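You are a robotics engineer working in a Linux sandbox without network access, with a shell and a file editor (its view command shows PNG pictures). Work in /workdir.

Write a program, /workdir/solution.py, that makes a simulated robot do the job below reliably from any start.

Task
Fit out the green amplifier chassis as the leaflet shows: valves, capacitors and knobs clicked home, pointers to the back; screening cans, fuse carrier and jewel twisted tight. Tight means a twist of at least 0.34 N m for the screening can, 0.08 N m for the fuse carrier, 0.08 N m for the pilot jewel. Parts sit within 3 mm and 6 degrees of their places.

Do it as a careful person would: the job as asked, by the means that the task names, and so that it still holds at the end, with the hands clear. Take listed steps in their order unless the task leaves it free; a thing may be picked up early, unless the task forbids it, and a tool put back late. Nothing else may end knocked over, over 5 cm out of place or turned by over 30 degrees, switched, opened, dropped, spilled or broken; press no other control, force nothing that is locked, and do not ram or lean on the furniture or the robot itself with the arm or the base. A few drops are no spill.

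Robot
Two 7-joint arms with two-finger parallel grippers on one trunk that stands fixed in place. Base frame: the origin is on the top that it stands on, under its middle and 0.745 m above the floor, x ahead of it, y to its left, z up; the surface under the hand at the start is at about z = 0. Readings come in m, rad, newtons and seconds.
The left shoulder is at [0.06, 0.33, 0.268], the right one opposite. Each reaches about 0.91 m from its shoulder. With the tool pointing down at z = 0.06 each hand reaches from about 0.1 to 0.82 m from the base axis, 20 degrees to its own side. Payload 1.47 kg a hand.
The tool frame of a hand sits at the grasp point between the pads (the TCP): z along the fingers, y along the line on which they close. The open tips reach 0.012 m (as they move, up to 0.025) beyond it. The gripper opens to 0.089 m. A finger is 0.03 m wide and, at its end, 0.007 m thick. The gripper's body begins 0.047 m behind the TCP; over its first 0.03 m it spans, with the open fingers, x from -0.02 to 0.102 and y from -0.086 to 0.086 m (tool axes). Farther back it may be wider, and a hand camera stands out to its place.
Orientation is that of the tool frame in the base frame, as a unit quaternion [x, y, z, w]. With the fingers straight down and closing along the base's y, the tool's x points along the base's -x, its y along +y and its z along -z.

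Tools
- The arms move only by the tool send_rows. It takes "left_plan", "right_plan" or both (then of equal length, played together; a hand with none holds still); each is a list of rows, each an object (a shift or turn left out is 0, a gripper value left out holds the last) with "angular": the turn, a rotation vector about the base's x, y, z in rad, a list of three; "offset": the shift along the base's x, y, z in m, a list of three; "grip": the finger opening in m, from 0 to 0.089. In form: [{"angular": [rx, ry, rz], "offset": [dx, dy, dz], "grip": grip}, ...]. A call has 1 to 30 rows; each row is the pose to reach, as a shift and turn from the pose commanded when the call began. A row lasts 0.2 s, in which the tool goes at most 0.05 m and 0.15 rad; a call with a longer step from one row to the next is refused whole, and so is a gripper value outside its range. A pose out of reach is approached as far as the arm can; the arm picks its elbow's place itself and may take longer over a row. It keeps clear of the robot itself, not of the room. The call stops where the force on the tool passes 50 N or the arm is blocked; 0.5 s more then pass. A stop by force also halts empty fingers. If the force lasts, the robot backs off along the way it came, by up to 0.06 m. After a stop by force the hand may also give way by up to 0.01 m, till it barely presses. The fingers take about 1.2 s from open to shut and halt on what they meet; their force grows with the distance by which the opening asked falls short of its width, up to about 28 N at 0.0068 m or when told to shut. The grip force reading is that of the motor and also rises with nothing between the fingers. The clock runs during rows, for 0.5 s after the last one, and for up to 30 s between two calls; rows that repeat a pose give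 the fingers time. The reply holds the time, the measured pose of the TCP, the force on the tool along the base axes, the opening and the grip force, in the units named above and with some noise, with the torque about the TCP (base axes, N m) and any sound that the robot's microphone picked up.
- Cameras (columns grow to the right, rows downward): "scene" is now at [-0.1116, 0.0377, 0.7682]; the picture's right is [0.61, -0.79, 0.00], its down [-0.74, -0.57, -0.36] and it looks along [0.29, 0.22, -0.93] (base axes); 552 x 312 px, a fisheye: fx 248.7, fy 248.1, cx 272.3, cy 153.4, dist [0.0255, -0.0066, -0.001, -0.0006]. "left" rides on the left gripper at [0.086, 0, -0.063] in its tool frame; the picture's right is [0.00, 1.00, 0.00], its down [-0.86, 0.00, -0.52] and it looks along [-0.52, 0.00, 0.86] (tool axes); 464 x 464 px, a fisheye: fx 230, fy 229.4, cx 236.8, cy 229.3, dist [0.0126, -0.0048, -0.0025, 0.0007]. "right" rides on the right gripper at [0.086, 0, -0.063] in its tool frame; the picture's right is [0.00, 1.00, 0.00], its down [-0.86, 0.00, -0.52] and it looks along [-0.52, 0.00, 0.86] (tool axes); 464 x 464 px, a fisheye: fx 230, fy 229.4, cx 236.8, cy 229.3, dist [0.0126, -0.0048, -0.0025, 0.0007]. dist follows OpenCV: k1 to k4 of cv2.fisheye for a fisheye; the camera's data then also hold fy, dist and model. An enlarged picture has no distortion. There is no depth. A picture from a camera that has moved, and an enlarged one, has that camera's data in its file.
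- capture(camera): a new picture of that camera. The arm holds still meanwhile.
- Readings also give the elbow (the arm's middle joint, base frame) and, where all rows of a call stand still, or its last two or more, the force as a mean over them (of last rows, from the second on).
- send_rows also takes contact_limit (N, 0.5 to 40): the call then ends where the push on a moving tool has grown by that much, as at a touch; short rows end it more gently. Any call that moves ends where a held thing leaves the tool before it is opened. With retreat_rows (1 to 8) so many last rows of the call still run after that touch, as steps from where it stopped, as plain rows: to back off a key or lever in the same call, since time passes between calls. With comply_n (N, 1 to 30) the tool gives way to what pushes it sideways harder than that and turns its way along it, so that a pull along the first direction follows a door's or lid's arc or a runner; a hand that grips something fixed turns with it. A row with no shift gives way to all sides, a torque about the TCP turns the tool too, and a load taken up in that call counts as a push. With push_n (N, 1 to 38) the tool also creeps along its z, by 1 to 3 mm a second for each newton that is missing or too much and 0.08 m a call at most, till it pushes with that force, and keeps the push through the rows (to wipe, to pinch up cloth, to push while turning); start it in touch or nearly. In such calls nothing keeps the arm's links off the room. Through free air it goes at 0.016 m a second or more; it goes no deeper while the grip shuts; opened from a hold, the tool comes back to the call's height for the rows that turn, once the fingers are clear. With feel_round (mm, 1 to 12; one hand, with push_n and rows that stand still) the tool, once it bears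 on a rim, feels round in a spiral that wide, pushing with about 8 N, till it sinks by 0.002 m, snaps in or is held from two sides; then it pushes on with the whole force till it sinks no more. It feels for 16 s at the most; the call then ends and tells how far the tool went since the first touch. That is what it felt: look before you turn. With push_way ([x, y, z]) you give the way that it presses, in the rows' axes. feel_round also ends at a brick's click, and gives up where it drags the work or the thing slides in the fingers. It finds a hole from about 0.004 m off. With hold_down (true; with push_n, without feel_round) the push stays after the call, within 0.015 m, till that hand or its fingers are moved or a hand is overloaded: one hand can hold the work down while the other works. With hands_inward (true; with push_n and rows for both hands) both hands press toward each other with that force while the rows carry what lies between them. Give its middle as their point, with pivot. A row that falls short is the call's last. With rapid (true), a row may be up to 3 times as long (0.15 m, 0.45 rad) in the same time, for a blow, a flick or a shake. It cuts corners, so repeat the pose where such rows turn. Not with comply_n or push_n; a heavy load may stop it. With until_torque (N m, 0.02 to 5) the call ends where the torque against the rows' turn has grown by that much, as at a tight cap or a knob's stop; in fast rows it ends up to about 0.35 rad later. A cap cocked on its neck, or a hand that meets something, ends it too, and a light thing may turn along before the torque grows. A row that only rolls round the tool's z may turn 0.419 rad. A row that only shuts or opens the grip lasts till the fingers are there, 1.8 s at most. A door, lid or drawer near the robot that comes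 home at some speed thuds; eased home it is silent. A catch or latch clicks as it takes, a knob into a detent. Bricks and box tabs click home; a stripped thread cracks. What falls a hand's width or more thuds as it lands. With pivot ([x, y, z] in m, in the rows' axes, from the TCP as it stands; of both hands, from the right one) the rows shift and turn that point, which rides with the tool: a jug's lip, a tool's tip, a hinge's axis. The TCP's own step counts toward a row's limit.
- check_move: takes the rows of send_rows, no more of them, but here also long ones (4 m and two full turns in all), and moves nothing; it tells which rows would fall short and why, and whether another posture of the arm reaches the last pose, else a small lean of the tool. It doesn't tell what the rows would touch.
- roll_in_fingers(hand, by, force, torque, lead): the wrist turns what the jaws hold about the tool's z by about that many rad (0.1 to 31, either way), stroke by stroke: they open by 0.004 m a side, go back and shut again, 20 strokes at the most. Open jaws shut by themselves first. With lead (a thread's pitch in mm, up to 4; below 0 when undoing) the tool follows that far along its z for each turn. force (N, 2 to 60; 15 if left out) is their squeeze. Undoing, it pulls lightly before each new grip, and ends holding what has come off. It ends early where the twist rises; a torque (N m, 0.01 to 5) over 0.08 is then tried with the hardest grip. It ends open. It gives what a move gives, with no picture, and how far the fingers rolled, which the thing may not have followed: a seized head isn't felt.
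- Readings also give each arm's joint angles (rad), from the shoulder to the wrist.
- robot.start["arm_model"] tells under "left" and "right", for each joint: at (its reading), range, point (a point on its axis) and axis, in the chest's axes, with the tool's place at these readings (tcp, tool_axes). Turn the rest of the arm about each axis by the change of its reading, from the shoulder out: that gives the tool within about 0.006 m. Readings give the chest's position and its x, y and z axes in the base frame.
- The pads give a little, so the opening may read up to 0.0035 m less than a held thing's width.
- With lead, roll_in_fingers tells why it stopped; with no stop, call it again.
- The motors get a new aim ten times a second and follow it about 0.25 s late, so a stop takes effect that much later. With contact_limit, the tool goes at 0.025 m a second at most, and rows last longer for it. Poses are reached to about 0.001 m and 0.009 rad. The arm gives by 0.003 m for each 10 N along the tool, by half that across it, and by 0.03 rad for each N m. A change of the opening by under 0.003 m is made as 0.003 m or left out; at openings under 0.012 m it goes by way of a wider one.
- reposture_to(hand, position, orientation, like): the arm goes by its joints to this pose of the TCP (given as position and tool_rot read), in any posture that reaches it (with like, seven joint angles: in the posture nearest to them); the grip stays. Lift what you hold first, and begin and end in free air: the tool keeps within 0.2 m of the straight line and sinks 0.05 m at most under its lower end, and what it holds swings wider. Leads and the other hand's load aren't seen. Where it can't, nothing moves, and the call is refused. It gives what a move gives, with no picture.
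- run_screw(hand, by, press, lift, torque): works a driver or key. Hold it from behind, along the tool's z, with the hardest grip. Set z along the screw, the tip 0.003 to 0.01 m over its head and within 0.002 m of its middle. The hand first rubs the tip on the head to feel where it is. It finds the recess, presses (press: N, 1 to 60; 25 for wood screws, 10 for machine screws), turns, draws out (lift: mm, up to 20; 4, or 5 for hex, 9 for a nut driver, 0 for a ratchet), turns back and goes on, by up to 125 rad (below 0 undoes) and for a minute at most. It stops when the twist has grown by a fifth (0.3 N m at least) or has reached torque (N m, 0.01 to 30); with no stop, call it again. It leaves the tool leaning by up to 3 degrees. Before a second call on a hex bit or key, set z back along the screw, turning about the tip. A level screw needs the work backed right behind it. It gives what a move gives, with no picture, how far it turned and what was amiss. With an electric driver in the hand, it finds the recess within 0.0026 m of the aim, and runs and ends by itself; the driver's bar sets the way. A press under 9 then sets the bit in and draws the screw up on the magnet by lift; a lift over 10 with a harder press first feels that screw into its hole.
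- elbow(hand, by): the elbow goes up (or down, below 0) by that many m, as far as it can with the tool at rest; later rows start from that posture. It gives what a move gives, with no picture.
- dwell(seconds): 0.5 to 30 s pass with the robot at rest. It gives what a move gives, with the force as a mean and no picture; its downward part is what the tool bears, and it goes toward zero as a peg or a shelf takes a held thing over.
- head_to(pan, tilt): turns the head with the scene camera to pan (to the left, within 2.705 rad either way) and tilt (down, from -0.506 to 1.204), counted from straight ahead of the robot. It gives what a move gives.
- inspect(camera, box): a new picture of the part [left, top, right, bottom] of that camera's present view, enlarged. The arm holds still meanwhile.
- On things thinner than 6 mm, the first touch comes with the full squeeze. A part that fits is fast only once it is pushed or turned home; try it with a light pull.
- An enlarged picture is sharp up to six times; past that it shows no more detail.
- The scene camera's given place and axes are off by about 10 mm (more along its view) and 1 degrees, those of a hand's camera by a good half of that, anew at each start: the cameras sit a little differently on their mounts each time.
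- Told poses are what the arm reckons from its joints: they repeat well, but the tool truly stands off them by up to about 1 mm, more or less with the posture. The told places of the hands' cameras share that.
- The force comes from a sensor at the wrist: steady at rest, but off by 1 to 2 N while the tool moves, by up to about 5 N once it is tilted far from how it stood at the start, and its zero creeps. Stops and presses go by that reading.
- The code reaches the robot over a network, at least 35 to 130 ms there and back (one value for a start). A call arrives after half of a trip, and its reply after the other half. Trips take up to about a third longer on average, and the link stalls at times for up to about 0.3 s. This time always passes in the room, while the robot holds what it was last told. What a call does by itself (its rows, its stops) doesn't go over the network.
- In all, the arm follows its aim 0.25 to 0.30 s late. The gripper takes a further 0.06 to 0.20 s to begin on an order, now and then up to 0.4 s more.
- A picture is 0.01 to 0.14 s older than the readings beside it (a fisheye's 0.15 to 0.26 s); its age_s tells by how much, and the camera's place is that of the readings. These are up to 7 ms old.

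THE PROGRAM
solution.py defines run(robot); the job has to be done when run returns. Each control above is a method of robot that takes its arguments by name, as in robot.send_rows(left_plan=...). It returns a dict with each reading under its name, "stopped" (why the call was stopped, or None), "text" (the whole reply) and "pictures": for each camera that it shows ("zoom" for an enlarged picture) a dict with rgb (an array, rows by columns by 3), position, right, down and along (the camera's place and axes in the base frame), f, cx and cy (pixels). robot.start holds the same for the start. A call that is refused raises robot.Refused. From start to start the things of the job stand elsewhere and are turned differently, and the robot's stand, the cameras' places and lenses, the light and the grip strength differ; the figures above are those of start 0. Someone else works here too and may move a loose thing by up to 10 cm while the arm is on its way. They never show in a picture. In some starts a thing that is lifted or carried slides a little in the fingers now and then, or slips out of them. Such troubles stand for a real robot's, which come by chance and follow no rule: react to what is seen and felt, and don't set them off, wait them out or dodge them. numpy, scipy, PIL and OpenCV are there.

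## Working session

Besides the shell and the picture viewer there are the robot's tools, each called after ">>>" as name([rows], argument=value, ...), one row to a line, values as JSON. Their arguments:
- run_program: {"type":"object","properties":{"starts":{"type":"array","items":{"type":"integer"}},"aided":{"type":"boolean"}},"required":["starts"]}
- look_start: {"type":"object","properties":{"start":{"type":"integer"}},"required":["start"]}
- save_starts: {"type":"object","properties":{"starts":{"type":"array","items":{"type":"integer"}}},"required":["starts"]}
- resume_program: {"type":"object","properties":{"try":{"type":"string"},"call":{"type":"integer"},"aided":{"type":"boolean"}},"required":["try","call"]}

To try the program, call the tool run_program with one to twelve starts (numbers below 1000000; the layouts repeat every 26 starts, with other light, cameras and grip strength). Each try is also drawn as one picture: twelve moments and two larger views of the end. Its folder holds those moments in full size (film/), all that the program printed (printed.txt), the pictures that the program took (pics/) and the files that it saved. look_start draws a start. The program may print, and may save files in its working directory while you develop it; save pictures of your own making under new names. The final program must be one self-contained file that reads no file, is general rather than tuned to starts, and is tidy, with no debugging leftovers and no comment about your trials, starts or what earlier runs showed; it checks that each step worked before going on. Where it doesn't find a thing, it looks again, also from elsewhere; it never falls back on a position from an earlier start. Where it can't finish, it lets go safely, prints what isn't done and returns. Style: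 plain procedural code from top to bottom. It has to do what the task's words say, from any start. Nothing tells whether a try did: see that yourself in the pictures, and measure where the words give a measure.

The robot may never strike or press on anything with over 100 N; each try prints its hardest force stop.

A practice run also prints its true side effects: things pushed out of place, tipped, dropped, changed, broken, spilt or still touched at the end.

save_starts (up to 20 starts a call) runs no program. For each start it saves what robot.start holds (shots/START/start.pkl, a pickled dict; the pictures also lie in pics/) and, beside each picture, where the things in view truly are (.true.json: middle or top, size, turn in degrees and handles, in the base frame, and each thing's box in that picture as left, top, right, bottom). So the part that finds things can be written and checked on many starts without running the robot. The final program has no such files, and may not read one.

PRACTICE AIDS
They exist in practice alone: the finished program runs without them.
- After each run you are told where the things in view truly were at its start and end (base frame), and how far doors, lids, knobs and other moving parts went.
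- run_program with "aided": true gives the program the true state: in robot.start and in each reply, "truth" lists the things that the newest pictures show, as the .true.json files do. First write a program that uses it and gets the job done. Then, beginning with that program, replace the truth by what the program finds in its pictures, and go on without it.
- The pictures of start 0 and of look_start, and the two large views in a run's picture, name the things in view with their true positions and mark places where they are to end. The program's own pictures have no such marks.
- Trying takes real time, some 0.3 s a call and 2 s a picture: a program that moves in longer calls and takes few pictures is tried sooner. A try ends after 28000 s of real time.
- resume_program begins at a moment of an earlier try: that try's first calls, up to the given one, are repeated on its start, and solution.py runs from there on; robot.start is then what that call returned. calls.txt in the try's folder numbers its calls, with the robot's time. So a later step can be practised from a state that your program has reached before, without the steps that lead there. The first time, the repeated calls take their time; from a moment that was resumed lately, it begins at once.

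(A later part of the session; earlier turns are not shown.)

```bash
cd /workdir; cat dev/src/h_vision.py
```

```text
# ---------------------------------------------------------------- seeing the parts

# The looks of a pixel are its brightness, its red and its blue against its green, and its contrast
# with its neighbours, all as logarithms after balancing the picture. Each entry is mean and spread.
GROUNDS = {
    'table': ((4.80, -0.03, -0.04, -3.8), (0.20, 0.020, 0.025, 0.45)),
    'board': ((4.86, 0.19, -0.24, -3.8), (0.20, 0.022, 0.045, 0.50)),
    'rack': ((5.03, 0.23, -0.46, -3.6), (0.22, 0.040, 0.085, 0.55)),
    'label': ((5.05, 0.07, -0.22, -3.2), (0.25, 0.035, 0.050, 1.00)),
    'block': ((5.05, 0.23, -0.40, -3.6), (0.22, 0.040, 0.085, 0.55)),
    'chassis': ((4.30, -0.20, -0.18, -3.5), (0.25, 0.070, 0.070, 0.60)),
}
MATERIALS = {
    'cream': ((5.02, 0.07, -0.19, -2.5), (0.30, 0.040, 0.055, 0.9)),
    'line': ((4.30, 0.07, -0.12, -0.7), (0.40, 0.040, 0.050, 0.5)),
    'black': ((3.62, 0.05, -0.04, -2.2), (0.33, 0.045, 0.045, 1.0)),
    'metal': ((5.02, 0.02, -0.06, -2.6), (0.27, 0.035, 0.040, 0.8)),
    'shaded': ((3.75, 0.24, -0.40, -2.2), (0.33, 0.055, 0.090, 0.9)),
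    'disc': ((5.00, 0.10, -0.11, -2.8), (0.30, 0.080, 0.085, 1.0)),
    'glass': ((4.72, 0.09, -0.15, -1.9), (0.28, 0.085, 0.115, 0.6)),
    'pins': ((4.50, 0.05, -0.12, -1.2), (0.60, 0.060, 0.075, 0.6)),
    'red': ((4.23, 1.25, -0.11, -1.9), (0.25, 0.250, 0.080, 1.0)),
    'brown': ((4.20, 0.64, -0.43, -3.0), (0.25, 0.120, 0.120, 0.9)),
    'blue': ((4.35, -0.33, 0.42, -3.2), (0.22, 0.110, 0.100, 0.8)),
}
ANYTHING = ((4.6, 0.05, -0.1, -2.6), (0.7, 0.22, 0.22, 1.2))


def pierce(eye, rays, solid):
    """How far each ray runs until it enters the solid; infinite where it misses it."""
    middle, axes, half = solid
    start, along = (eye - middle) @ axes, rays @ axes + 1e-12
    ends = (-half[[0, -2, -1]] - start) / along, (half[[0, -2, -1]] - start) / along
    near, far = np.minimum(*ends).max(-1), np.maximum(*ends).min(-1)
    if len(half) == 2:
        a, b = (along[..., :2] ** 2).sum(-1), along[..., :2] @ start[:2]
        root = np.sqrt((b * b - a * (start[:2] @ start[:2] - half[0] ** 2)).clip(0))
        near, far = np.maximum(near, (-b - root) / a), np.minimum(far, (root - b) / a)
    return np.where((near < far) & (near > 0), near, np.inf)


def rays_of(view, pixels):
    flat = (pixels - vec(view['cx'], view['cy'])) / view['f']
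    return unit(np.concatenate([flat, np.ones(flat.shape[:-1] + (1,))], -1) @ view['axes'].T)


def gripper_solids(hand):
    """The fingers and the palm, as far as the hand's own camera sees them."""
    (position, axes), half = pose_of(hand), gap_of(hand) / 2
    tip = fingertip(2 * half)
    boxes = [((0, 0, -0.085), (0.03, 0.09, 0.04))]
    for s in (1, -1):
        boxes += [((0, s * (half + 0.008), tip - 0.025), (0.0155, 0.008, 0.0255)),
                  ((0, s * (half + 0.03), -0.04), (0.018, 0.028, 0.03))]
    return [(position + axes @ middle, axes, vec(*size)) for middle, size in boxes]


def fit_of(looks, model, doubt):
    """The logarithm of how well the looks suit a model, with room for outliers and for overexposure."""
    mean, spread = np.float32(model)
    spread, ones = spread + doubt, np.ones(4, np.float32)
    return -5 * np.log1p(((looks - mean) / spread) ** 2 @ ones / 6) - np.log(spread) @ ones


def blur(image, sigma):
    return cv2.GaussianBlur(np.float32(image), (0, 0), sigma)


def grounds_in(view, gripper):
    """A coarse map of the view: the distance to the fixed thing in each pixel, and which ground it is."""
    rays = rays_of(view, np.dstack(np.meshgrid(*[(np.arange(100) + 0.5) * len(view['rgb']) / 100 - 0.5] * 2)))
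    depth, ground = -view['eye'][2] / rays[..., 2].clip(None, -0.01), np.zeros((100, 100), int)
    others = [solid for part in PARTS if part.get('fitted') for solid in part_solids(part)]
    for name, solid in [*BENCH['solids'].items(), *enumerate(others + gripper)]:
        run = pierce(view['eye'], rays, solid)
        ground[run < depth] = list(GROUNDS).index(name) if name in GROUNDS else -1
        depth = np.minimum(depth, run)
    x, y, _ = in_bench(view['eye'] + depth[..., None] * rays).transpose(2, 0, 1)
    return depth, np.where((y > -370) & (np.abs(x) < 700), ground, -1)


def balance(looks, ground, step):
    """The smooth offset by which light and camera shift the looks of the known grounds."""
    off = (cv2.resize(looks, (100, 100), interpolation=cv2.INTER_AREA) - np.float32(list(GROUNDS.values()))[ground, 0])
    weight = (ground >= 0) / (1 + np.exp(3 * off[..., 3]))
    if weight.sum() < 20:
        return 0
    local = whole = np.median(off[weight > 0.5 * weight.max()], 0)
    for _ in range(3):
        trust = weight / (1 + (((off - local) / (0.3, 0.03, 0.04, 0.6)) ** 2).sum(-1)) ** 2
        sigma = 0.018 / step / len(looks) * 100
        local = (blur(off * trust[..., None], sigma) + 0.004 * whole) / (blur(trust, sigma)[..., None] + 0.004)
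    return cv2.resize(np.float32(local * (1, 1, 1, 0)), looks.shape[:2])


def study(picture, point, half, step):
    """The picture redrawn to face the point at step metres a pixel, with each material's evidence."""
    count, reach = int(half / step), np.linalg.norm(point - picture['eye'])
    view = dict(eye=picture['eye'], axes=frame(point - picture['eye'], picture['axes'][:, 0]), f=reach / step,
                cx=count, cy=count, step=step)
    source = project(picture, grid(point, view['axes'], count * step, step))
    view['rgb'], size = sample(picture['rgb'], source), (2 * count + 1,) * 2
    inside = ((source > 3) & (source < len(picture['rgb']) - 4)).all(-1)
    depth, ground = grounds_in(view, picture['gripper'])
    ground[cv2.resize(np.float32(inside), (100, 100), interpolation=cv2.INTER_AREA) < 0.99] = -1
    logs = np.log(blur(view['rgb'], 0.8) + 8)
    down, right = np.gradient(blur(logs, 0.0003 / step) * np.float32(MM / step), axis=(0, 1))
    slope = np.sqrt((right ** 2 + down ** 2).mean(-1))
    looks = np.dstack([logs.mean(-1), logs[..., 0] - logs[..., 1], logs[..., 2] - logs[..., 1],
                       np.log(blur(slope, 0.0007 / step) + 0.01)])
    looks -= balance(looks, ground, step)
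    blown = np.float32(view['rgb'].max(-1, keepdims=True) >= 250)
    ground = cv2.resize(ground, size, interpolation=cv2.INTER_NEAREST)
    plain = fit_of(looks, ANYTHING, 0) - 2.5 * (ground >= 0)
    for k, model in enumerate(GROUNDS.values()):
        near = cv2.dilate(np.uint8(ground == k), np.ones((int(0.008 / step),) * 2)) > 0
        plain[near] = np.maximum(plain[near], fit_of(looks[near], model, blown[near] * np.float32([0, 0.04, 0.02, 0])))
    most = np.where(ground < 0, 0.5, 3) * inside
    doubt = blown * np.float32([0.15, 0.07, 0.08, 0.5])
    evidence = {name: np.float32((fit_of(looks, model, doubt) - plain).clip(-3 * inside, most))
                for name, model in MATERIALS.items()}
    evidence['foot'] = np.max([evidence[name] for name in ('black', 'shaded', 'brown')], 0)
    evidence['mirror'], evidence[None] = 0.5 * evidence['metal'].clip(0), np.zeros(size, np.float32)
    noise = np.percentile(slope[inside], 25).clip(0.008, 0.04) if inside.any() else 0.04
    edges = np.dstack([(right ** 2 - down ** 2).mean(-1), 2 * (right * down).mean(-1)])
    edges *= (inside / (slope ** 2 + (4 * noise) ** 2))[..., None]
    return dict(view, logs=logs, looks=looks, evidence=evidence, noise=noise, edges=edges, ground=ground,
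                depth=cv2.resize(depth, size, interpolation=cv2.INTER_NEAREST) * inside)


def paint(view, part, size, scale=1.0, shift=0.0):
    """An image with the number of the part's piece seen in each pixel, or -1; and the pieces' pixels."""
    pieces = [corners for _, corners in SHAPES[part['kind']]]
    level = (view['eye'] - part['at']) @ part['axes'][:, 2]
    pixels = [np.float32(project(view, part['at'] + corners @ part['axes'].T) * scale + shift) for corners in pieces]
    image = np.full((size, size), -1, np.int8)
    for k in np.argsort([-abs(np.clip(level, c[:, 2].min(), c[:, 2].max()) - level) for c in pieces]):
        cv2.fillConvexPoly(image, np.int32(np.round(cv2.convexHull(pixels[k]) * 16)), int(k), shift=4)
    return image, pixels


def on_floor(view, kind, ray, axes, floor=None):
    """The part, turned like this, where the ray through its middle lets it rest."""
    height = -corners_of(placed(kind, np.zeros(3), axes))[:, 2].min()
    if floor is None:
        floor = floor_under(view['eye'] + ray * (height + 0.006 - view['eye'][2]) / ray[2])
    return placed(kind, view['eye'] + ray * (height + floor - view['eye'][2]) / ray[2], axes)


def search(view, kind, point, reach, step, turns, most):
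    """The likeliest poses, at most so many, of a part that rests within reach of the point."""
    scale, margin = view['step'] / step, int(0.62 * height_of(kind) / step) + int(0.008 / step)
    source = project(view, point) + grid(np.zeros(2), np.eye(2), margin + int(reach / step), 1) / scale
    colours = [view['evidence'][material] for material, _ in SHAPES[kind]]
    colours = np.dstack(colours + [np.max(colours, 0).clip(0)])
    colours, edges = [sample(cv2.blur(image, (round(1 / scale),) * 2), source) for image in (colours, view['edges'])]
    maps = []
    for axes in turns:
        part = on_floor(view, kind, unit(point - view['eye']), axes)
        pieces = paint(view, part, 2 * margin + 1, scale, margin - project(view, point) * scale)[0]
        down, right = np.gradient(blur(pieces >= 0, 0.8))
        rim = np.dstack([right ** 2 - down ** 2, 2 * right * down]) / (np.hypot(right, down)[..., None] + 1e-3)
        inner = np.float32(pieces[..., None] == np.arange(colours.shape[-1]))
        inner[..., -1] = -1.0 * (blur(pieces >= 0, 0.003 / step) > 0.08) * (pieces < 0)
        maps.append(cv2.matchTemplate(colours, inner, cv2.TM_CCORR) * (step / MM) ** 2
                    + cv2.matchTemplate(edges, rim, cv2.TM_CCORR) * 20 * step / MM)
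    maps, found = np.array(maps), []
    while len(found) < most and maps.max() > 0:
        k, v, u = np.unravel_index(maps.argmax(), maps.shape)
        found.append(dict(on_floor(view, kind, rays_of(view, source[v + margin, u + margin]), turns[k]),
                          score=maps.max()))
        sides = [0, 2] if kind == 'knob' else [2]
        alike = ((np.array(turns) * turns[k]).sum(1)[:, sides] > 0.6).all(1) | (reach > 0.05)
        near = int(0.45 * height_of(kind) / step) + 2
        maps[alike, max(v - near, 0):v + near + 1, max(u - near, 0):u + near + 1] = 0
    return found


def leanings(view, part):
    """The pose itself, and the ways in which a long part may lean on the board's edge near there."""
    axis, middle, poses = part['axes'][:, 2], middle_of(part), [part]
    low, high = (floor_under(middle + side * 0.6 * height_of(part['kind']) * axis) for side in (-1, 1))
    if abs(axis[2]) < 0.5 and abs(high - low) > 0.005:
        poses += [on_floor(view, part['kind'], unit(middle - view['eye']),
                           turn(np.cross(axis, UP) * lean * np.sign(high - low)) @ part['axes'], min(low, high))
                  for lean in (0.19, 0.32)]
    return poses


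def outline(view, part):
    """Points on the part's visible edges, the edges' normals, and the evidence for an edge along these."""
    image, pixels = paint(view, part, len(view['rgb']))
    materials = [material for material, _ in SHAPES[part['kind']]] + [None]
    points, normals, pieces = [], [], []
    for k, (_, corners) in enumerate(SHAPES[part['kind']]):
        loop = cv2.convexHull(pixels[k], returnPoints=False)[:, 0]
        loop = np.r_[loop, loop[0]]
        sides = np.diff(pixels[k][loop], axis=0)
        length = np.r_[0, np.linalg.norm(sides, axis=1).cumsum()]
        at = np.arange(0.5, length[-1], 0.0012 / view['step'])
        points.append(np.transpose([np.interp(at, length, values) for values in corners[loop].T]))
        normals.append(unit(sides[np.searchsorted(length, at) - 1, ::-1] * (1, -1)))
        pieces += [k] * len(at)
    points, normals = part['at'] + np.vstack(points) @ part['axes'].T, np.vstack(normals)
    on = project(view, points)
    probes = np.int32(np.round([on - 1.6 * normals, on + 1.6 * normals, on])).clip(0, len(image) - 1)
    inner, outer = image[probes[:2, :, 1], probes[:2, :, 0]]
    run = np.linalg.norm(points - view['eye'], axis=1)
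    keep = (inner == pieces) & (outer != inner) & (run < view['depth'][probes[2, :, 1], probes[2, :, 0]] + 0.004)
    points, normals, on, inner, outer = points[keep], normals[keep], on[keep], inner[keep], outer[keep]
    if len(points) < 10:
        return None
    lines = on[:, None] + normals[:, None] * ALONG[:, None] * MM / view['step']
    across = normals[:, None, ::-1] * (1, -1) * 0.0004 / view['step']
    logs = sum(sample(view['logs'], lines + k * across) for k in (-2, -1, 0, 1, 2)) / 5
    contrast = np.sqrt((np.gradient(logs, ALONG, axis=1) ** 2).mean(-1)) / view['noise']
    edge = 0.7 * contrast ** 2 / (contrast ** 2 + 3 ** 2) + 0.15 * np.log1p(contrast / 5)
    evidence = np.array([sample(view['evidence'][material], lines) for material in materials])
    lead = (evidence[inner, np.arange(len(inner))] - evidence[outer, np.arange(len(inner))]).clip(-3, 3)
    region = 0.25 * (lead.cumsum(1) - lead / 2)
    return points, normals, edge, 4 * edge + 0.6 * (region - region.max(1, keepdims=True)).clip(-5)


ALONG = np.arange(-20, 21) * 0.25           # mm across an edge


def refine(views, part, slack, windows=(2.5, 1.2, 0.6, 0.35), axes=np.eye(3)):
    """Move the part until its edges lie on those in the views. slack says how far its shift and its turn
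    (along and about these axes) may stray from the pose given."""
    both = np.kron(np.eye(2), axes)
    firm, total = both @ np.diag(1 / np.square(slack)) @ both.T, np.zeros(6)
    for window in windows:
        slopes, scores, middle = [], [], middle_of(part)
        for view in views:
            seen = outline(view, part)
            if seen is not None:
                points, normals, _, score = seen
                moved = project(view, points[:, None] + 1e-4 * np.eye(3)) - project(view, points)[:, None]
                slope = (moved * normals[:, None]).sum(-1) / 1e-4 * view['step'] / MM
                slopes.append(np.c_[slope, np.cross(points - middle, slope)])
                scores.append(score)
        if not slopes:
            break
        slope, chance, change = np.vstack(slopes), np.exp(np.vstack(scores)), np.zeros(6)
        for _ in range(8):
            weight = chance * np.exp(-0.5 * ((ALONG - (slope @ change)[:, None]) / window) ** 2)
            mass = weight.sum(1) + 1e-9
            trust = mass / (mass + 8 * window / 0.25) / (3 * (0.3 + window) ** 2)
            offset = weight @ ALONG / mass
            change = np.linalg.solve(slope.T * trust @ slope + firm, slope.T @ (trust * offset) - firm @ total)
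        total += change
        part = dict(part, **placed(part['kind'], middle + change[:3], turn(change[3:]) @ part['axes']))
    return part


def rate(views, part):
    """How well the part in this pose suits the views: its evidence in all, and per area and per edge."""
    area = colour = length = sharp = 1e-6
    for view in views:
        image, seen = paint(view, part, len(view['rgb']))[0], outline(view, part)
        if seen is not None:
            image[view['depth'] < np.linalg.norm(middle_of(part) - view['eye']) - 0.03] = -1
            for k, (material, _) in enumerate(SHAPES[part['kind']]):
                colour += view['evidence'][material][image == k].sum() * (view['step'] / MM) ** 2
            area += (image >= 0).sum() * (view['step'] / MM) ** 2
            length += len(seen[2])
            sharp += seen[2][:, np.abs(ALONG) < 0.3].max(1).clip(0, 1).sum()
    return dict(part, score=colour + 25 * (sharp - 0.45 * length), colour=colour / area, sharp=sharp / length)


def ring_in(view, middle, axis, radius):
    """How plainly a circle of this radius shows on a face near this middle, from 0 to 1."""
    step = 0.0003
    face = blur(sample(view['logs'], project(view, grid(middle, frame(axis), 0.018, step))), 1)
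    down, right = np.gradient(face * np.float32(MM / step), axis=(0, 1))
    edges = np.dstack([(right ** 2 - down ** 2).mean(-1), 2 * (right * down).mean(-1)])
    edges /= (right ** 2 + down ** 2).mean(-1, keepdims=True) + np.float32(1.5 * view['noise']) ** 2
    x, y = grid(np.zeros(2), np.eye(2), 0.014, step).transpose(2, 0, 1) + 1e-9
    band = (1 - np.abs(np.hypot(x, y) - radius) / 0.0006).clip(0)
    pattern = np.dstack([x * x - y * y, 2 * x * y]) * (band / band.sum() / (x * x + y * y))[..., None]
    return cv2.matchTemplate(edges, np.float32(pattern), cv2.TM_CCORR).max()
```

```bash
cd /workdir; cat dev/src/i_plan.py dev/src/j_stock.py
```

```text
# ---------------------------------------------------------------- planning

ZONES = {                                   # mm: the stretch of a part's axis that the pads may hold
    'knob': (7, 21), 'jewel': (0, 14), 'fuse': (18, 31), 'capacitor': (2, 69), 'small valve': (10, 48),
    'can': (0, 69), 'footed valve': (42, 78),
}
SEATED = {                                  # bench mm: the height of a fitted part's underside
    'knob': 65, 'jewel': 65, 'fuse': 64, 'capacitor': 63, 'small valve': 70, 'can': 64, 'footed valve': 64,
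}
LET_GO = 0.009                              # how much wider than a part the fingers open to release it


def wary_balls(gap):
    """The gripper with a margin: a slight one at the fingers and a wider one behind them."""
    balls = hand_balls(gap)
    balls[:, 3] += np.where(balls[:, 2] > -0.025, 0.0012, 0.005)
    return balls


def room_for(positions, axes, balls, solids):
    """The clearance of balls in the tool frame, for tool poses."""
    return clearance(positions[..., None, :] + balls[:, :3] @ np.swapaxes(axes, -1, -2), balls[:, 3], solids, 0.015)


def in_tool(part, position, axes):
    return {'kind': part['kind'], 'at': (part['at'] - position) @ axes, 'axes': axes.T @ part['axes']}


def in_base(held, position, axes):
    return {'kind': held['kind'], 'at': position + axes @ held['at'], 'axes': axes @ held['axes']}


def tool_for(held, part):
    """The tool pose that puts the held part into this pose."""
    axes = part['axes'] @ held['axes'].T
    return part['at'] - axes @ held['at'], axes


def holds_of(part, rough):
    """The stretches by which the pads can hold the part. Each has a frame, its ends along that frame's z,
    whether the part is wider below it, the spins about z at which the fingers may close, and a cost."""
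    kind, at, axes = part['kind'], part['at'], part['axes']
    if abs(axes[2, 2]) > 0.8:
        spins = np.arange(0, 24, 6 if kind == 'knob' else 1) * np.pi / 12
    else:
        rolls = np.arange(-4, 5) * 0.15 if rough > 1 else np.arange(-2, 3) * 0.2
        spins = np.arctan2(axes[2, 1], axes[2, 0]) + np.r_[rolls, rolls + np.pi]
    holds = [(at, axes, *ZONES[kind], kind in ('knob', 'footed valve') and axes[2, 2] > -0.8, spins, 0)]
    if rough and kind == 'footed valve':
        holds.append((at, axes, 14, 40, False, spins, 0.2))
    elif rough > 1 and abs(axes[2, 2]) < 0.5 and kind != 'small valve':
        holds.append((middle_of(part), frame(axes[:, 2], UP)[:, [1, 2, 0]], -3, 3, False, (0, np.pi), 0))
    return holds


def pad_places(low, high, ledge, lean, least):
    """Where the fingertips may lie, across and along a stretch, for a tool that is this far off a straight
    grip from its top; and what each place costs."""
    along, beyond = (a.reshape(-1, 1) for a in np.meshgrid(np.arange(low - 12, high + 12, 2),
                                                           (-9, -7, -5, -3, -1.5, 0, 1.5, 3, 6, 9)))
    line, sin, cos = np.arange(-20, 110), np.sin(lean), np.cos(lean)
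    across = beyond * np.sign(round(sin, 3))
    depth = np.minimum(15 - np.abs(across * cos - (line - along) * sin),
                       19 - np.abs(across * sin + (line - along) * cos - 19))
    grasp = (depth / 3).clip(0, 1) * ((line >= low) & (line <= high))
    length = grasp.sum(1) + 1e-6
    cost = 8 / length + 0.008 * np.abs(grasp @ line / length - (low + 2 * high) / 3) + 0.01 * np.abs(beyond[:, 0] - 6 * abs(sin))
    good = (length >= least) & ~(ledge & ((depth > 0) & (line < low)).any(1))
    return across[good, 0] * MM, along[good, 0] * MM, cost[good]


def grips_of(part, leans, rough, skew=0):
    """The ways to take a part that leave the gripper room, one for each direction of the tool, with the
    places that the tool may take. With a skew the closing fingers turn the part by that angle."""
    aligned, grips = placed(part['kind'], middle_of(part), about_z(skew) @ part['axes']), []
    for at, own, low, high, ledge, spins, more in holds_of(aligned, rough):
        corners = (corners_of(aligned) - at) @ own
        corners = corners[(corners[:, 2] >= low * MM) | (not ledge)]
        for lean in leans:
            across, along, costs = pad_places(low, high, ledge, lean, 2.5 if rough > 1 else 6)
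            for spin in spins:
                spun, reach = own @ about_z(spin), corners @ about_z(spin)[:, 1]
                axes, width = spun @ about_y(np.pi - lean), np.ptp(reach)
                if axes[2, 2] < -0.4 and len(costs):
                    tips = np.c_[across, np.full(len(along), reach.min() + width / 2), along]
                    grips.append({'part': aligned, 'axes': axes, 'width': width, 'skew': abs(skew), 'costs': costs,
                                  'positions': at + tips @ spun.T - fingertip(width) * axes[:, 2],
                                  'cost': more + 2 * max(0, axes[2, 2] + 0.72) + 1.2 * abs(axes[2, 1]) + 2 * abs(skew)})
    return grips


def clear_places(grip, part, solids):
    """The places of a grip at which the fingers have room, open and shut: cost, position and opening."""
    shut, options = room_for(grip['positions'], grip['axes'], wary_balls(grip['width']), solids), {}
    free = np.flatnonzero(shut > 0)
    for wider, more in ((0.006, 0.6), (0.016, 0)) if len(free) else ():
        gap = min(0.089, grip['width'] + wider + 0.04 * grip['skew'])
        room = room_for(grip['positions'][free], grip['axes'], wary_balls(gap), solids + part_solids(part))
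        for k, least in zip(free, np.minimum(shut[free], room)):
            if least > 0:
                options[k] = (grip['costs'][k] + more - 80 * min(least, 0.003), grip['positions'][k], gap)
    return sorted(options.values(), key=lambda option: option[0])


def way_in(hand, position, axes, balls, solids, backs, carried=np.zeros((0, 4))):
    """The posture from which the tool can slide to a pose, the step back to there, and the cost; or None."""
    if any(apart((position, axes), pose) < 0.018 for pose in BARRED):
        return None
    joints, cost = best_posture(hand, position, axes, balls[:3], solids, 0.008, joints_of(hand))
    for back in backs if joints is not None else ():
        start = follow(hand, joints, position + back, axes)
        if (start is not None and arm_room(hand, start[None], np.vstack([balls, carried]), solids)[0] > 0.006
                and room_for(position + np.linspace(0, 1, 12)[:, None] * back, axes, balls, solids).min() > 0):
            return {'position': position, 'axes': axes, 'joints': start, 'back': back, 'cost': 0.3 * cost}
    return None


def way_to_put(hand, held, width, goals, solids):
    """The best way to bring the held part down into one of the goal poses, or None."""
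    if not goals:
        return None
    positions, axes = (np.array(values) for values in zip(*[tool_for(held, goal) for goal in goals]))
    balls = np.vstack([wary_balls(width), wary_balls(min(0.089, width + LET_GO))])
    room = room_for(positions, axes, balls, solids)
    costs, ways = vec(*[goal['cost'] for goal in goals]) - 80 * room.clip(None, 0.01), []
    for k in [k for k in np.argsort(costs) if room[k] > 0][:60]:
        if len(ways) >= 4 and costs[k] > min(way['cost'] for way in ways):
            break
        way = way_in(hand, positions[k], axes[k], balls, solids, np.outer((0.03, 0.05, 0.08, 0.11), UP), part_balls(held))
        if way:
            ways.append(dict(way, goal=goals[k], cost=way['cost'] + costs[k]))
    return min(ways, key=lambda way: way['cost'], default=None)


def seats(held, place):
    """The poses that the held part may have in its place. A knob must be held by the flats of its bar."""
    kind, yaws = held['kind'], np.arange(24) * np.pi / 12
    if kind == 'knob':
        yaws = [BENCH['yaw'] + np.pi / 2] if abs(held['axes'][1, 1]) > 0.99 else []
    return [{'kind': kind, 'at': on_bench(*place[:2], SEATED[kind]), 'axes': about_z(yaw), 'cost': 0} for yaw in yaws]


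def free_spots(hand, part):
    """A few roomy, level spots within easy reach, where the part can be put down."""
    spots = grid(on_bench(0, -70, 0), BENCH['axes'], (0.46, 0.2), 0.02).reshape(-1, 3)
    spots[:, 2] = [floor_under(spot) for spot in spots]
    x, y, _ = in_bench(spots).T
    x0, x1, y0, y1 = BOXES['board'][:4]
    to_edge = np.abs(np.max([x0 - x, x - x1, y0 - y, y - y1], 0)) * MM
    room = np.min([distance(spots + 0.012 * UP, solid) for solid in obstacles(hand, [part, 'board'])], 0)
    cost = (4 * np.abs(np.linalg.norm((spots - SHOULDER[hand])[:, :2], axis=1) - 0.42) - 15 * room.clip(None, 0.11)
            + 0.7 * np.linalg.norm(spots - part['at'], axis=1) + 0.2 * RANDOM.random(len(spots)))
    cost[(room < 0.05) | (to_edge < (0.03 if height_of(part['kind']) < 0.04 else 0.05))] = np.inf
    found = []
    while len(found) < 4 and np.isfinite(cost.min()):
        found.append((spots[cost.argmin()], cost.min()))
        cost[np.linalg.norm(spots - found[-1][0], axis=1) < 0.07] = np.inf
    return [(spot, cost - found[0][1]) for spot, cost in found]


def rests(hand, held, width, spots):
    """Poses in which the held part may be let go so that it is easier to fit: standing, if it can stand,
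    or lying with its top towards the arm."""
    kind, goals, balls = held['kind'], [], np.vstack([wary_balls(width), wary_balls(min(0.089, width + LET_GO))])
    lean = np.arctan2(-held['axes'][0, 2], -held['axes'][2, 2])
    if abs(held['axes'][1, 2]) > 0.7:
        pitches = {0: 2, 0.4: 2, -0.4: 2}
    else:
        pitches = {np.sign(lean) * np.pi / 2 - lean: 2}
        if kind in ('knob', 'jewel', 'capacitor', 'can'):
            pitches[-lean] = 0
        if kind == 'knob':
            pitches.update({np.sign(lean) * tilt - lean: 1.2 * tilt for tilt in (0.15, 0.3, 0.45)})
    for pitch, cost in pitches.items():
        tool = about_y(np.pi + pitch)
        level = in_base(held, np.zeros(3), tool)
        lowest = corners_of(level)[:, 2].min()
        drop = max(0, lowest - (balls[:, :3] @ tool[2] - balls[:, 3]).min() + 0.0002)
        if tool[2, 2] > -0.45 or drop > (0.007 if kind == 'knob' or cost else 0):
            continue
        for yaw in np.arange(16) * np.pi / 8:
            axes = about_z(yaw) @ level['axes']
            for spot, more in spots:
                facing = axes[:, 2] @ unit((SHOULDER[hand] - spot) * (1, 1, 0)) if axes[2, 2] < 0.7 else 1
                if facing > -0.2:
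                    goals.append(dict(placed(kind, spot + (middle_of(level)[2] - lowest + drop) * UP, axes),
                                      cost=cost + more + 150 * drop + 0.5 * (1 - facing) + 2 * max(0, tool[2, 2] + 0.72)))
    return goals


def plan(hand, part, grips, goals_for):
    """The best of the grips from which the part can be brought into one of its goal poses, or None."""
    solids, puts, plans = obstacles(hand, [part]), {}, []
    telling = [0, 2] if part['kind'] == 'knob' else [2]
    for grip in sorted(grips, key=lambda grip: grip['cost'] + grip['costs'].min()):
        axes, middling = grip['axes'], grip['positions'][grip['costs'].argmin()]
        if len(plans) >= 8:
            break
        if not len(postures(hand, middling + 0.02 * unit(SHOULDER[hand] - middling), axes)):
            continue
        along, misses = -0.07 * axes[:, 2], 0
        backs = [0.07 * unit(UP + unit(along)), along, 0.07 * UP, along * (1, 1, 0.4), 0.045 * UP, along * (0.7, 0.7, 0.3)]
        for cost, position, gap in clear_places(grip, part, solids):
            held = in_tool(grip['part'], position, axes)
            key = (*np.round(middle_of(held) / 0.003), *np.round(held['axes'][:, telling] * 20).ravel())
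            if key in puts and puts[key] is None:
                continue
            pick = way_in(hand, position, axes, wary_balls(gap), solids + part_solids(part), backs)
            if pick:
                puts[key] = way_to_put(hand, held, grip['width'], goals_for(held, grip['width']), solids)
                if puts[key]:
                    plans.append(dict(pick, held=held, width=grip['width'], gap=gap, put=puts[key],
                                      cost=grip['cost'] + cost + pick['cost'] + puts[key]['cost']))
                    break
            misses += not pick
            if misses >= 4:
                break
    return min(plans, key=lambda found: found['cost'], default=None)


def plan_fit(hand, part, place):
    """A grip from which the part can go straight into its place, the straighter the better."""
    most = 22.5 if part['kind'] == 'knob' else 60
    grips = grips_of(part, np.radians(np.arange(-most, most + 1, 7.5)), 0)
    for grip in grips:
        grip['cost'] += 0.8 * np.arccos(min(1, -grip['axes'][:, 2] @ part['axes'][:, 2]))
    return plan(hand, part, grips, lambda held, width: seats(held, place))


def plan_rest(hand, part):
    """A grip from which the part can be put down better; awkward grips are tried last."""
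    spots, near, all_round = free_spots(hand, part), np.arange(-67.5, 68, 7.5), np.arange(-172.5, 181, 7.5)
    for leans, rough, skews in ((near, 1, [0]), (all_round, 1, [0]), (all_round, 2, [0]), (all_round[1::2], 2, (0.3, -0.3, 0.55, -0.55))):
        grips = [grip for skew in skews for grip in grips_of(part, np.radians(leans), rough, skew)]
        found = plan(hand, part, grips, lambda held, width: rests(hand, held, width, spots))
        if found:
            return found
    return None
# ---------------------------------------------------------------- taking stock

LOOKOUTS = [(-400, -130), (-420, 140), (-150, -210), (-150, 160), (100, 160), (130, -190), (370, 130), (370, -130)]
TILE = 125                                  # mm between the middles of the pictures of a search


def loose(kind):
    return [part for part in PARTS if part['kind'] == kind and not part.get('fitted')]


def forget(part):
    PARTS[:] = [other for other in PARTS if other is not part]


def spine_of(part):
    return part['at'] + np.linspace(0.2, 0.8, 5)[:, None] * height_of(part['kind']) * part['axes'][:, 2]


def collides(part, but=None):
    """Whether this pose runs through a fixed thing or through another part."""
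    others = [other for other in PARTS if other is not but]
    solids = [solid for name, solid in BENCH['solids'].items() if name != 'leaflet']
    return (clearance(spine_of(part), 0, solids + [solid for other in others for solid in part_solids(other)]) < 0.001
            or any(clearance(spine_of(other), 0, part_solids(part)) < 0.001 for other in others))


def in_rack(kind, point, reach):
    poses = [{'kind': kind, 'at': on_bench(*hole), 'axes': np.eye(3)} for hole in RACK_HOLES.get(kind, ())]
    return [dict(pose, racked=True) for pose in poses if np.linalg.norm((pose['at'] - point)[:2]) < reach]


def scan(hand, lookout, tiles, side):
    """Pictures of the tiles round a lookout (bench mm), each with its middle; and a wide picture."""
    if not look_at(hand, on_bench(*lookout, 130), 0.245, side):
        return [], None
    pictures = [(zoom(hand, point, 0.125), point) for point in [on_bench(*tile, 15) for tile in tiles]]
    return [pair for pair in pictures if pair[0]], photograph(hand)


def sightings(picture, point):
    """All that may be a missing part in this picture."""
    view, found = study(picture, point, 0.135, 0.0005), []
    for kind in SHAPES:
        if sum(part['kind'] == kind for part in PARTS) < len(PLACES[kind]):
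            poses = [pose for pose in search(view, kind, point, 0.092, 0.002, rest_turns(kind, 24), 4)
                     if pose['score'] > 200]
            found += [rate([view], refine([view], pose, (0.01, 0.01, 0.002, 0.1, 0.1, 0.3))) for pose in poses]
            found += [rate([view], pose) for pose in in_rack(kind, point, 0.092)]
    return [pose for pose in found if pose['colour'] > 0.4 and pose['sharp'] > 0.4 and pose['score'] > 400]


def survey(hand, side):
    """Search the whole bench. The pictures from the back also place the leaflet."""
    tiles = grid(np.zeros(2), np.eye(2), (4 * TILE, 2 * TILE), TILE).reshape(-1, 2)
    nearest = np.linalg.norm(tiles[:, None] - LOOKOUTS, axis=-1).argmin(1)
    pictures, wides = [], []
    for k, lookout in enumerate(LOOKOUTS):
        more, wide = scan(hand, lookout, tiles[nearest == k], side)
        pictures += more
        if wide and abs(lookout[0]) < 200 and lookout[1] > 0:
            wides.append(wide)
    if wides and 'leaflet foot' not in BENCH['solids']:
        find_leaflet(wides)
    dbg_pictures(pictures, wides)
    return [pose for picture, point in pictures for pose in sightings(picture, point)]


def search_round(hand, point, side):
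    """Search the neighbourhood of a point."""
    middle = in_bench(point)[:2]
    tiles = middle + TILE / 2 * np.array([(1, 1), (1, -1), (-1, -1), (-1, 1)])
    return [pose for picture, point in scan(hand, middle, tiles, side)[0] for pose in sightings(picture, point)]


def close_view(hand, part):
    half = 0.065 if height_of(part['kind']) > 0.05 else 0.045
    picture = zoom(hand, middle_of(part), half)
    dbg_keep(picture, 'close', part=dict(part))
    return picture and study(picture, middle_of(part), half, half / 210)


def settled(part):
    """The pose made exact, where it is next to a plain way of resting."""
    kind, middle, axes = part['kind'], middle_of(part), part['axes']
    floors = {floor_under(corner) for corner in corners_of(part)[::3]}
    if abs(axes[2, 2]) > 0.994:
        axis = np.sign(axes[2, 2]) * UP
    elif abs(axes[2, 2]) < 0.06 and kind != 'knob':
        axis = unit(axes[:, 2] * (1, 1, 0)) - 0.022 * UP * (kind == 'footed valve')
    else:
        return part
    pose = placed(kind, middle, frame(axis, axes[:, 0]))
    drop = max(floors) - corners_of(pose)[:, 2].min()
    return dict(part, at=pose['at'] + drop * UP, axes=pose['axes']) if abs(drop) < 0.0025 else part


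def best_fit(views, part):
    """The pose near that of the part that suits the views best."""
    kind, middle = part['kind'], middle_of(part)
    poses = [leaning for pose in search(views[0], kind, middle, 0.016, 0.001, rest_turns(kind, 72), 4)
             for leaning in leanings(views[0], pose)]
    fits = [rate(views, settled(refine(views, pose, (0.01, 0.01, 0.004, 0.2, 0.2, 0.3))))
            for pose in poses + [placed(kind, middle, part['axes'])]]
    fits += [rate(views, refine(views, pose, (3e-4, 3e-4, 1e-4, 1e-3, 1e-3, 1e-3))) for pose in in_rack(kind, middle, 0.03)]
    return max(fits, key=lambda fit: fit['score'] * (1.2 if fit.get('racked') else 1))


def right_way_up(views, part):
    """The part with its ends the right way round, and whether the views leave no doubt of that.
    A can has a small hole in its top and a wide one below, a capacitor a light disc on top."""
    kind, middle, axis, vote = part['kind'], middle_of(part), part['axes'][:, 2], 0
    if kind not in ('can', 'capacitor'):
        return dict(part, sure=True)
    other_way = dict(part, **placed(kind, middle, part['axes'] @ about_y(np.pi)))
    for view in views:
        facing = unit(view['eye'] - middle) @ axis
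        if abs(facing) > 0.48 and kind == 'can':
            end = middle + np.sign(facing) * axis * height_of(kind) / 2
            vote += np.sign(facing) * (ring_in(view, end, axis, 0.0058) - ring_in(view, end, axis, 0.0121) + 0.08) / 0.17
        elif abs(facing) > 0.48:
            vote += (rate([view], part)['score'] - rate([view], other_way)['score']) / 350
    return dict(part if vote >= 0 else other_way, sure=abs(vote) > 1, vote=abs(vote))


def has_brown_foot(views, part):
    reds = [view['looks'][paint(view, part, len(view['rgb']))[0] == 1, 1] for view in views]
    return part['kind'] == 'footed valve' and np.mean(np.concatenate(reds) > 0.42) > 0.35


def merit(fit):
    """Above 0 for a fit that can be trusted. Plain glass is mimicked by so much that it has to fit better."""
    return min(fit['colour'], 1.2) + 4 * fit['sharp'] - (4.3 if fit['kind'] == 'small valve' else 3.8)


def examine(hand, part):
    """Look at a part from close by and from several sides, and note its pose. False if it is not there."""
    views, fit, side = [], part, UP
    for look in range(4):
        if look_at(hand, middle_of(fit), 0.19, side, [part], [view['eye'] for view in views]):
            view = close_view(hand, fit)
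            if view:
                views.append(view)
                fit = right_way_up(views, best_fit(views, fit))
                dbg_fit('examine %d' % look, fit, views)
                if len(views) >= 2 and (merit(fit) < -0.9 or merit(fit) > 0.3 and fit['sure']):
                    break
        homeward = unit((on_bench(100, -60, 0) - middle_of(fit)) * (1, 1, 0))
        axis = fit['axes'][:, 2] * (1, 1, 0)
        along = unit(axis) * np.sign(axis @ homeward) if abs(fit['axes'][2, 2]) < 0.7 else homeward
        side = unit(UP + 1.1 * about_z((0, np.pi, 1.2, 0)[look]) @ along)
    if not views or merit(fit) < 0 or collides(fit, part):
        return False
    part.update(at=fit['at'], axes=fit['axes'], sure=fit['sure'], brown=has_brown_foot(views, fit), examined=True, real=True)
    return True


def take_stock(hand, candidates=()):
    """Fill the gaps in the set of parts from the candidates, and examine each part whose pose is in doubt."""
    while True:
        for pose in sorted(candidates, key=lambda pose: -pose['score'] * (3 if pose.get('racked') else 1)):
            if sum(part['kind'] == pose['kind'] for part in PARTS) < len(PLACES[pose['kind']]) and not collides(pose):
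                PARTS.append({key: pose[key] for key in ('kind', 'at', 'axes')})
        doubtful = [part for part in PARTS if not part.get('examined')]
        if not doubtful:
            return
        part = min(doubtful, key=lambda part: np.linalg.norm(part['at'] - pose_of(hand)[0]))
        kind, middle = part['kind'], middle_of(part)
        candidates = [pose for pose in candidates
                      if pose['kind'] != kind or np.linalg.norm(middle_of(pose) - middle) > 0.015]
        if not examine(hand, part):
            dbg('  not there:', kind, in_bench(middle).round())
            forget(part)
            if part.get('real'):
                candidates += search_round(hand, middle, UP)
```

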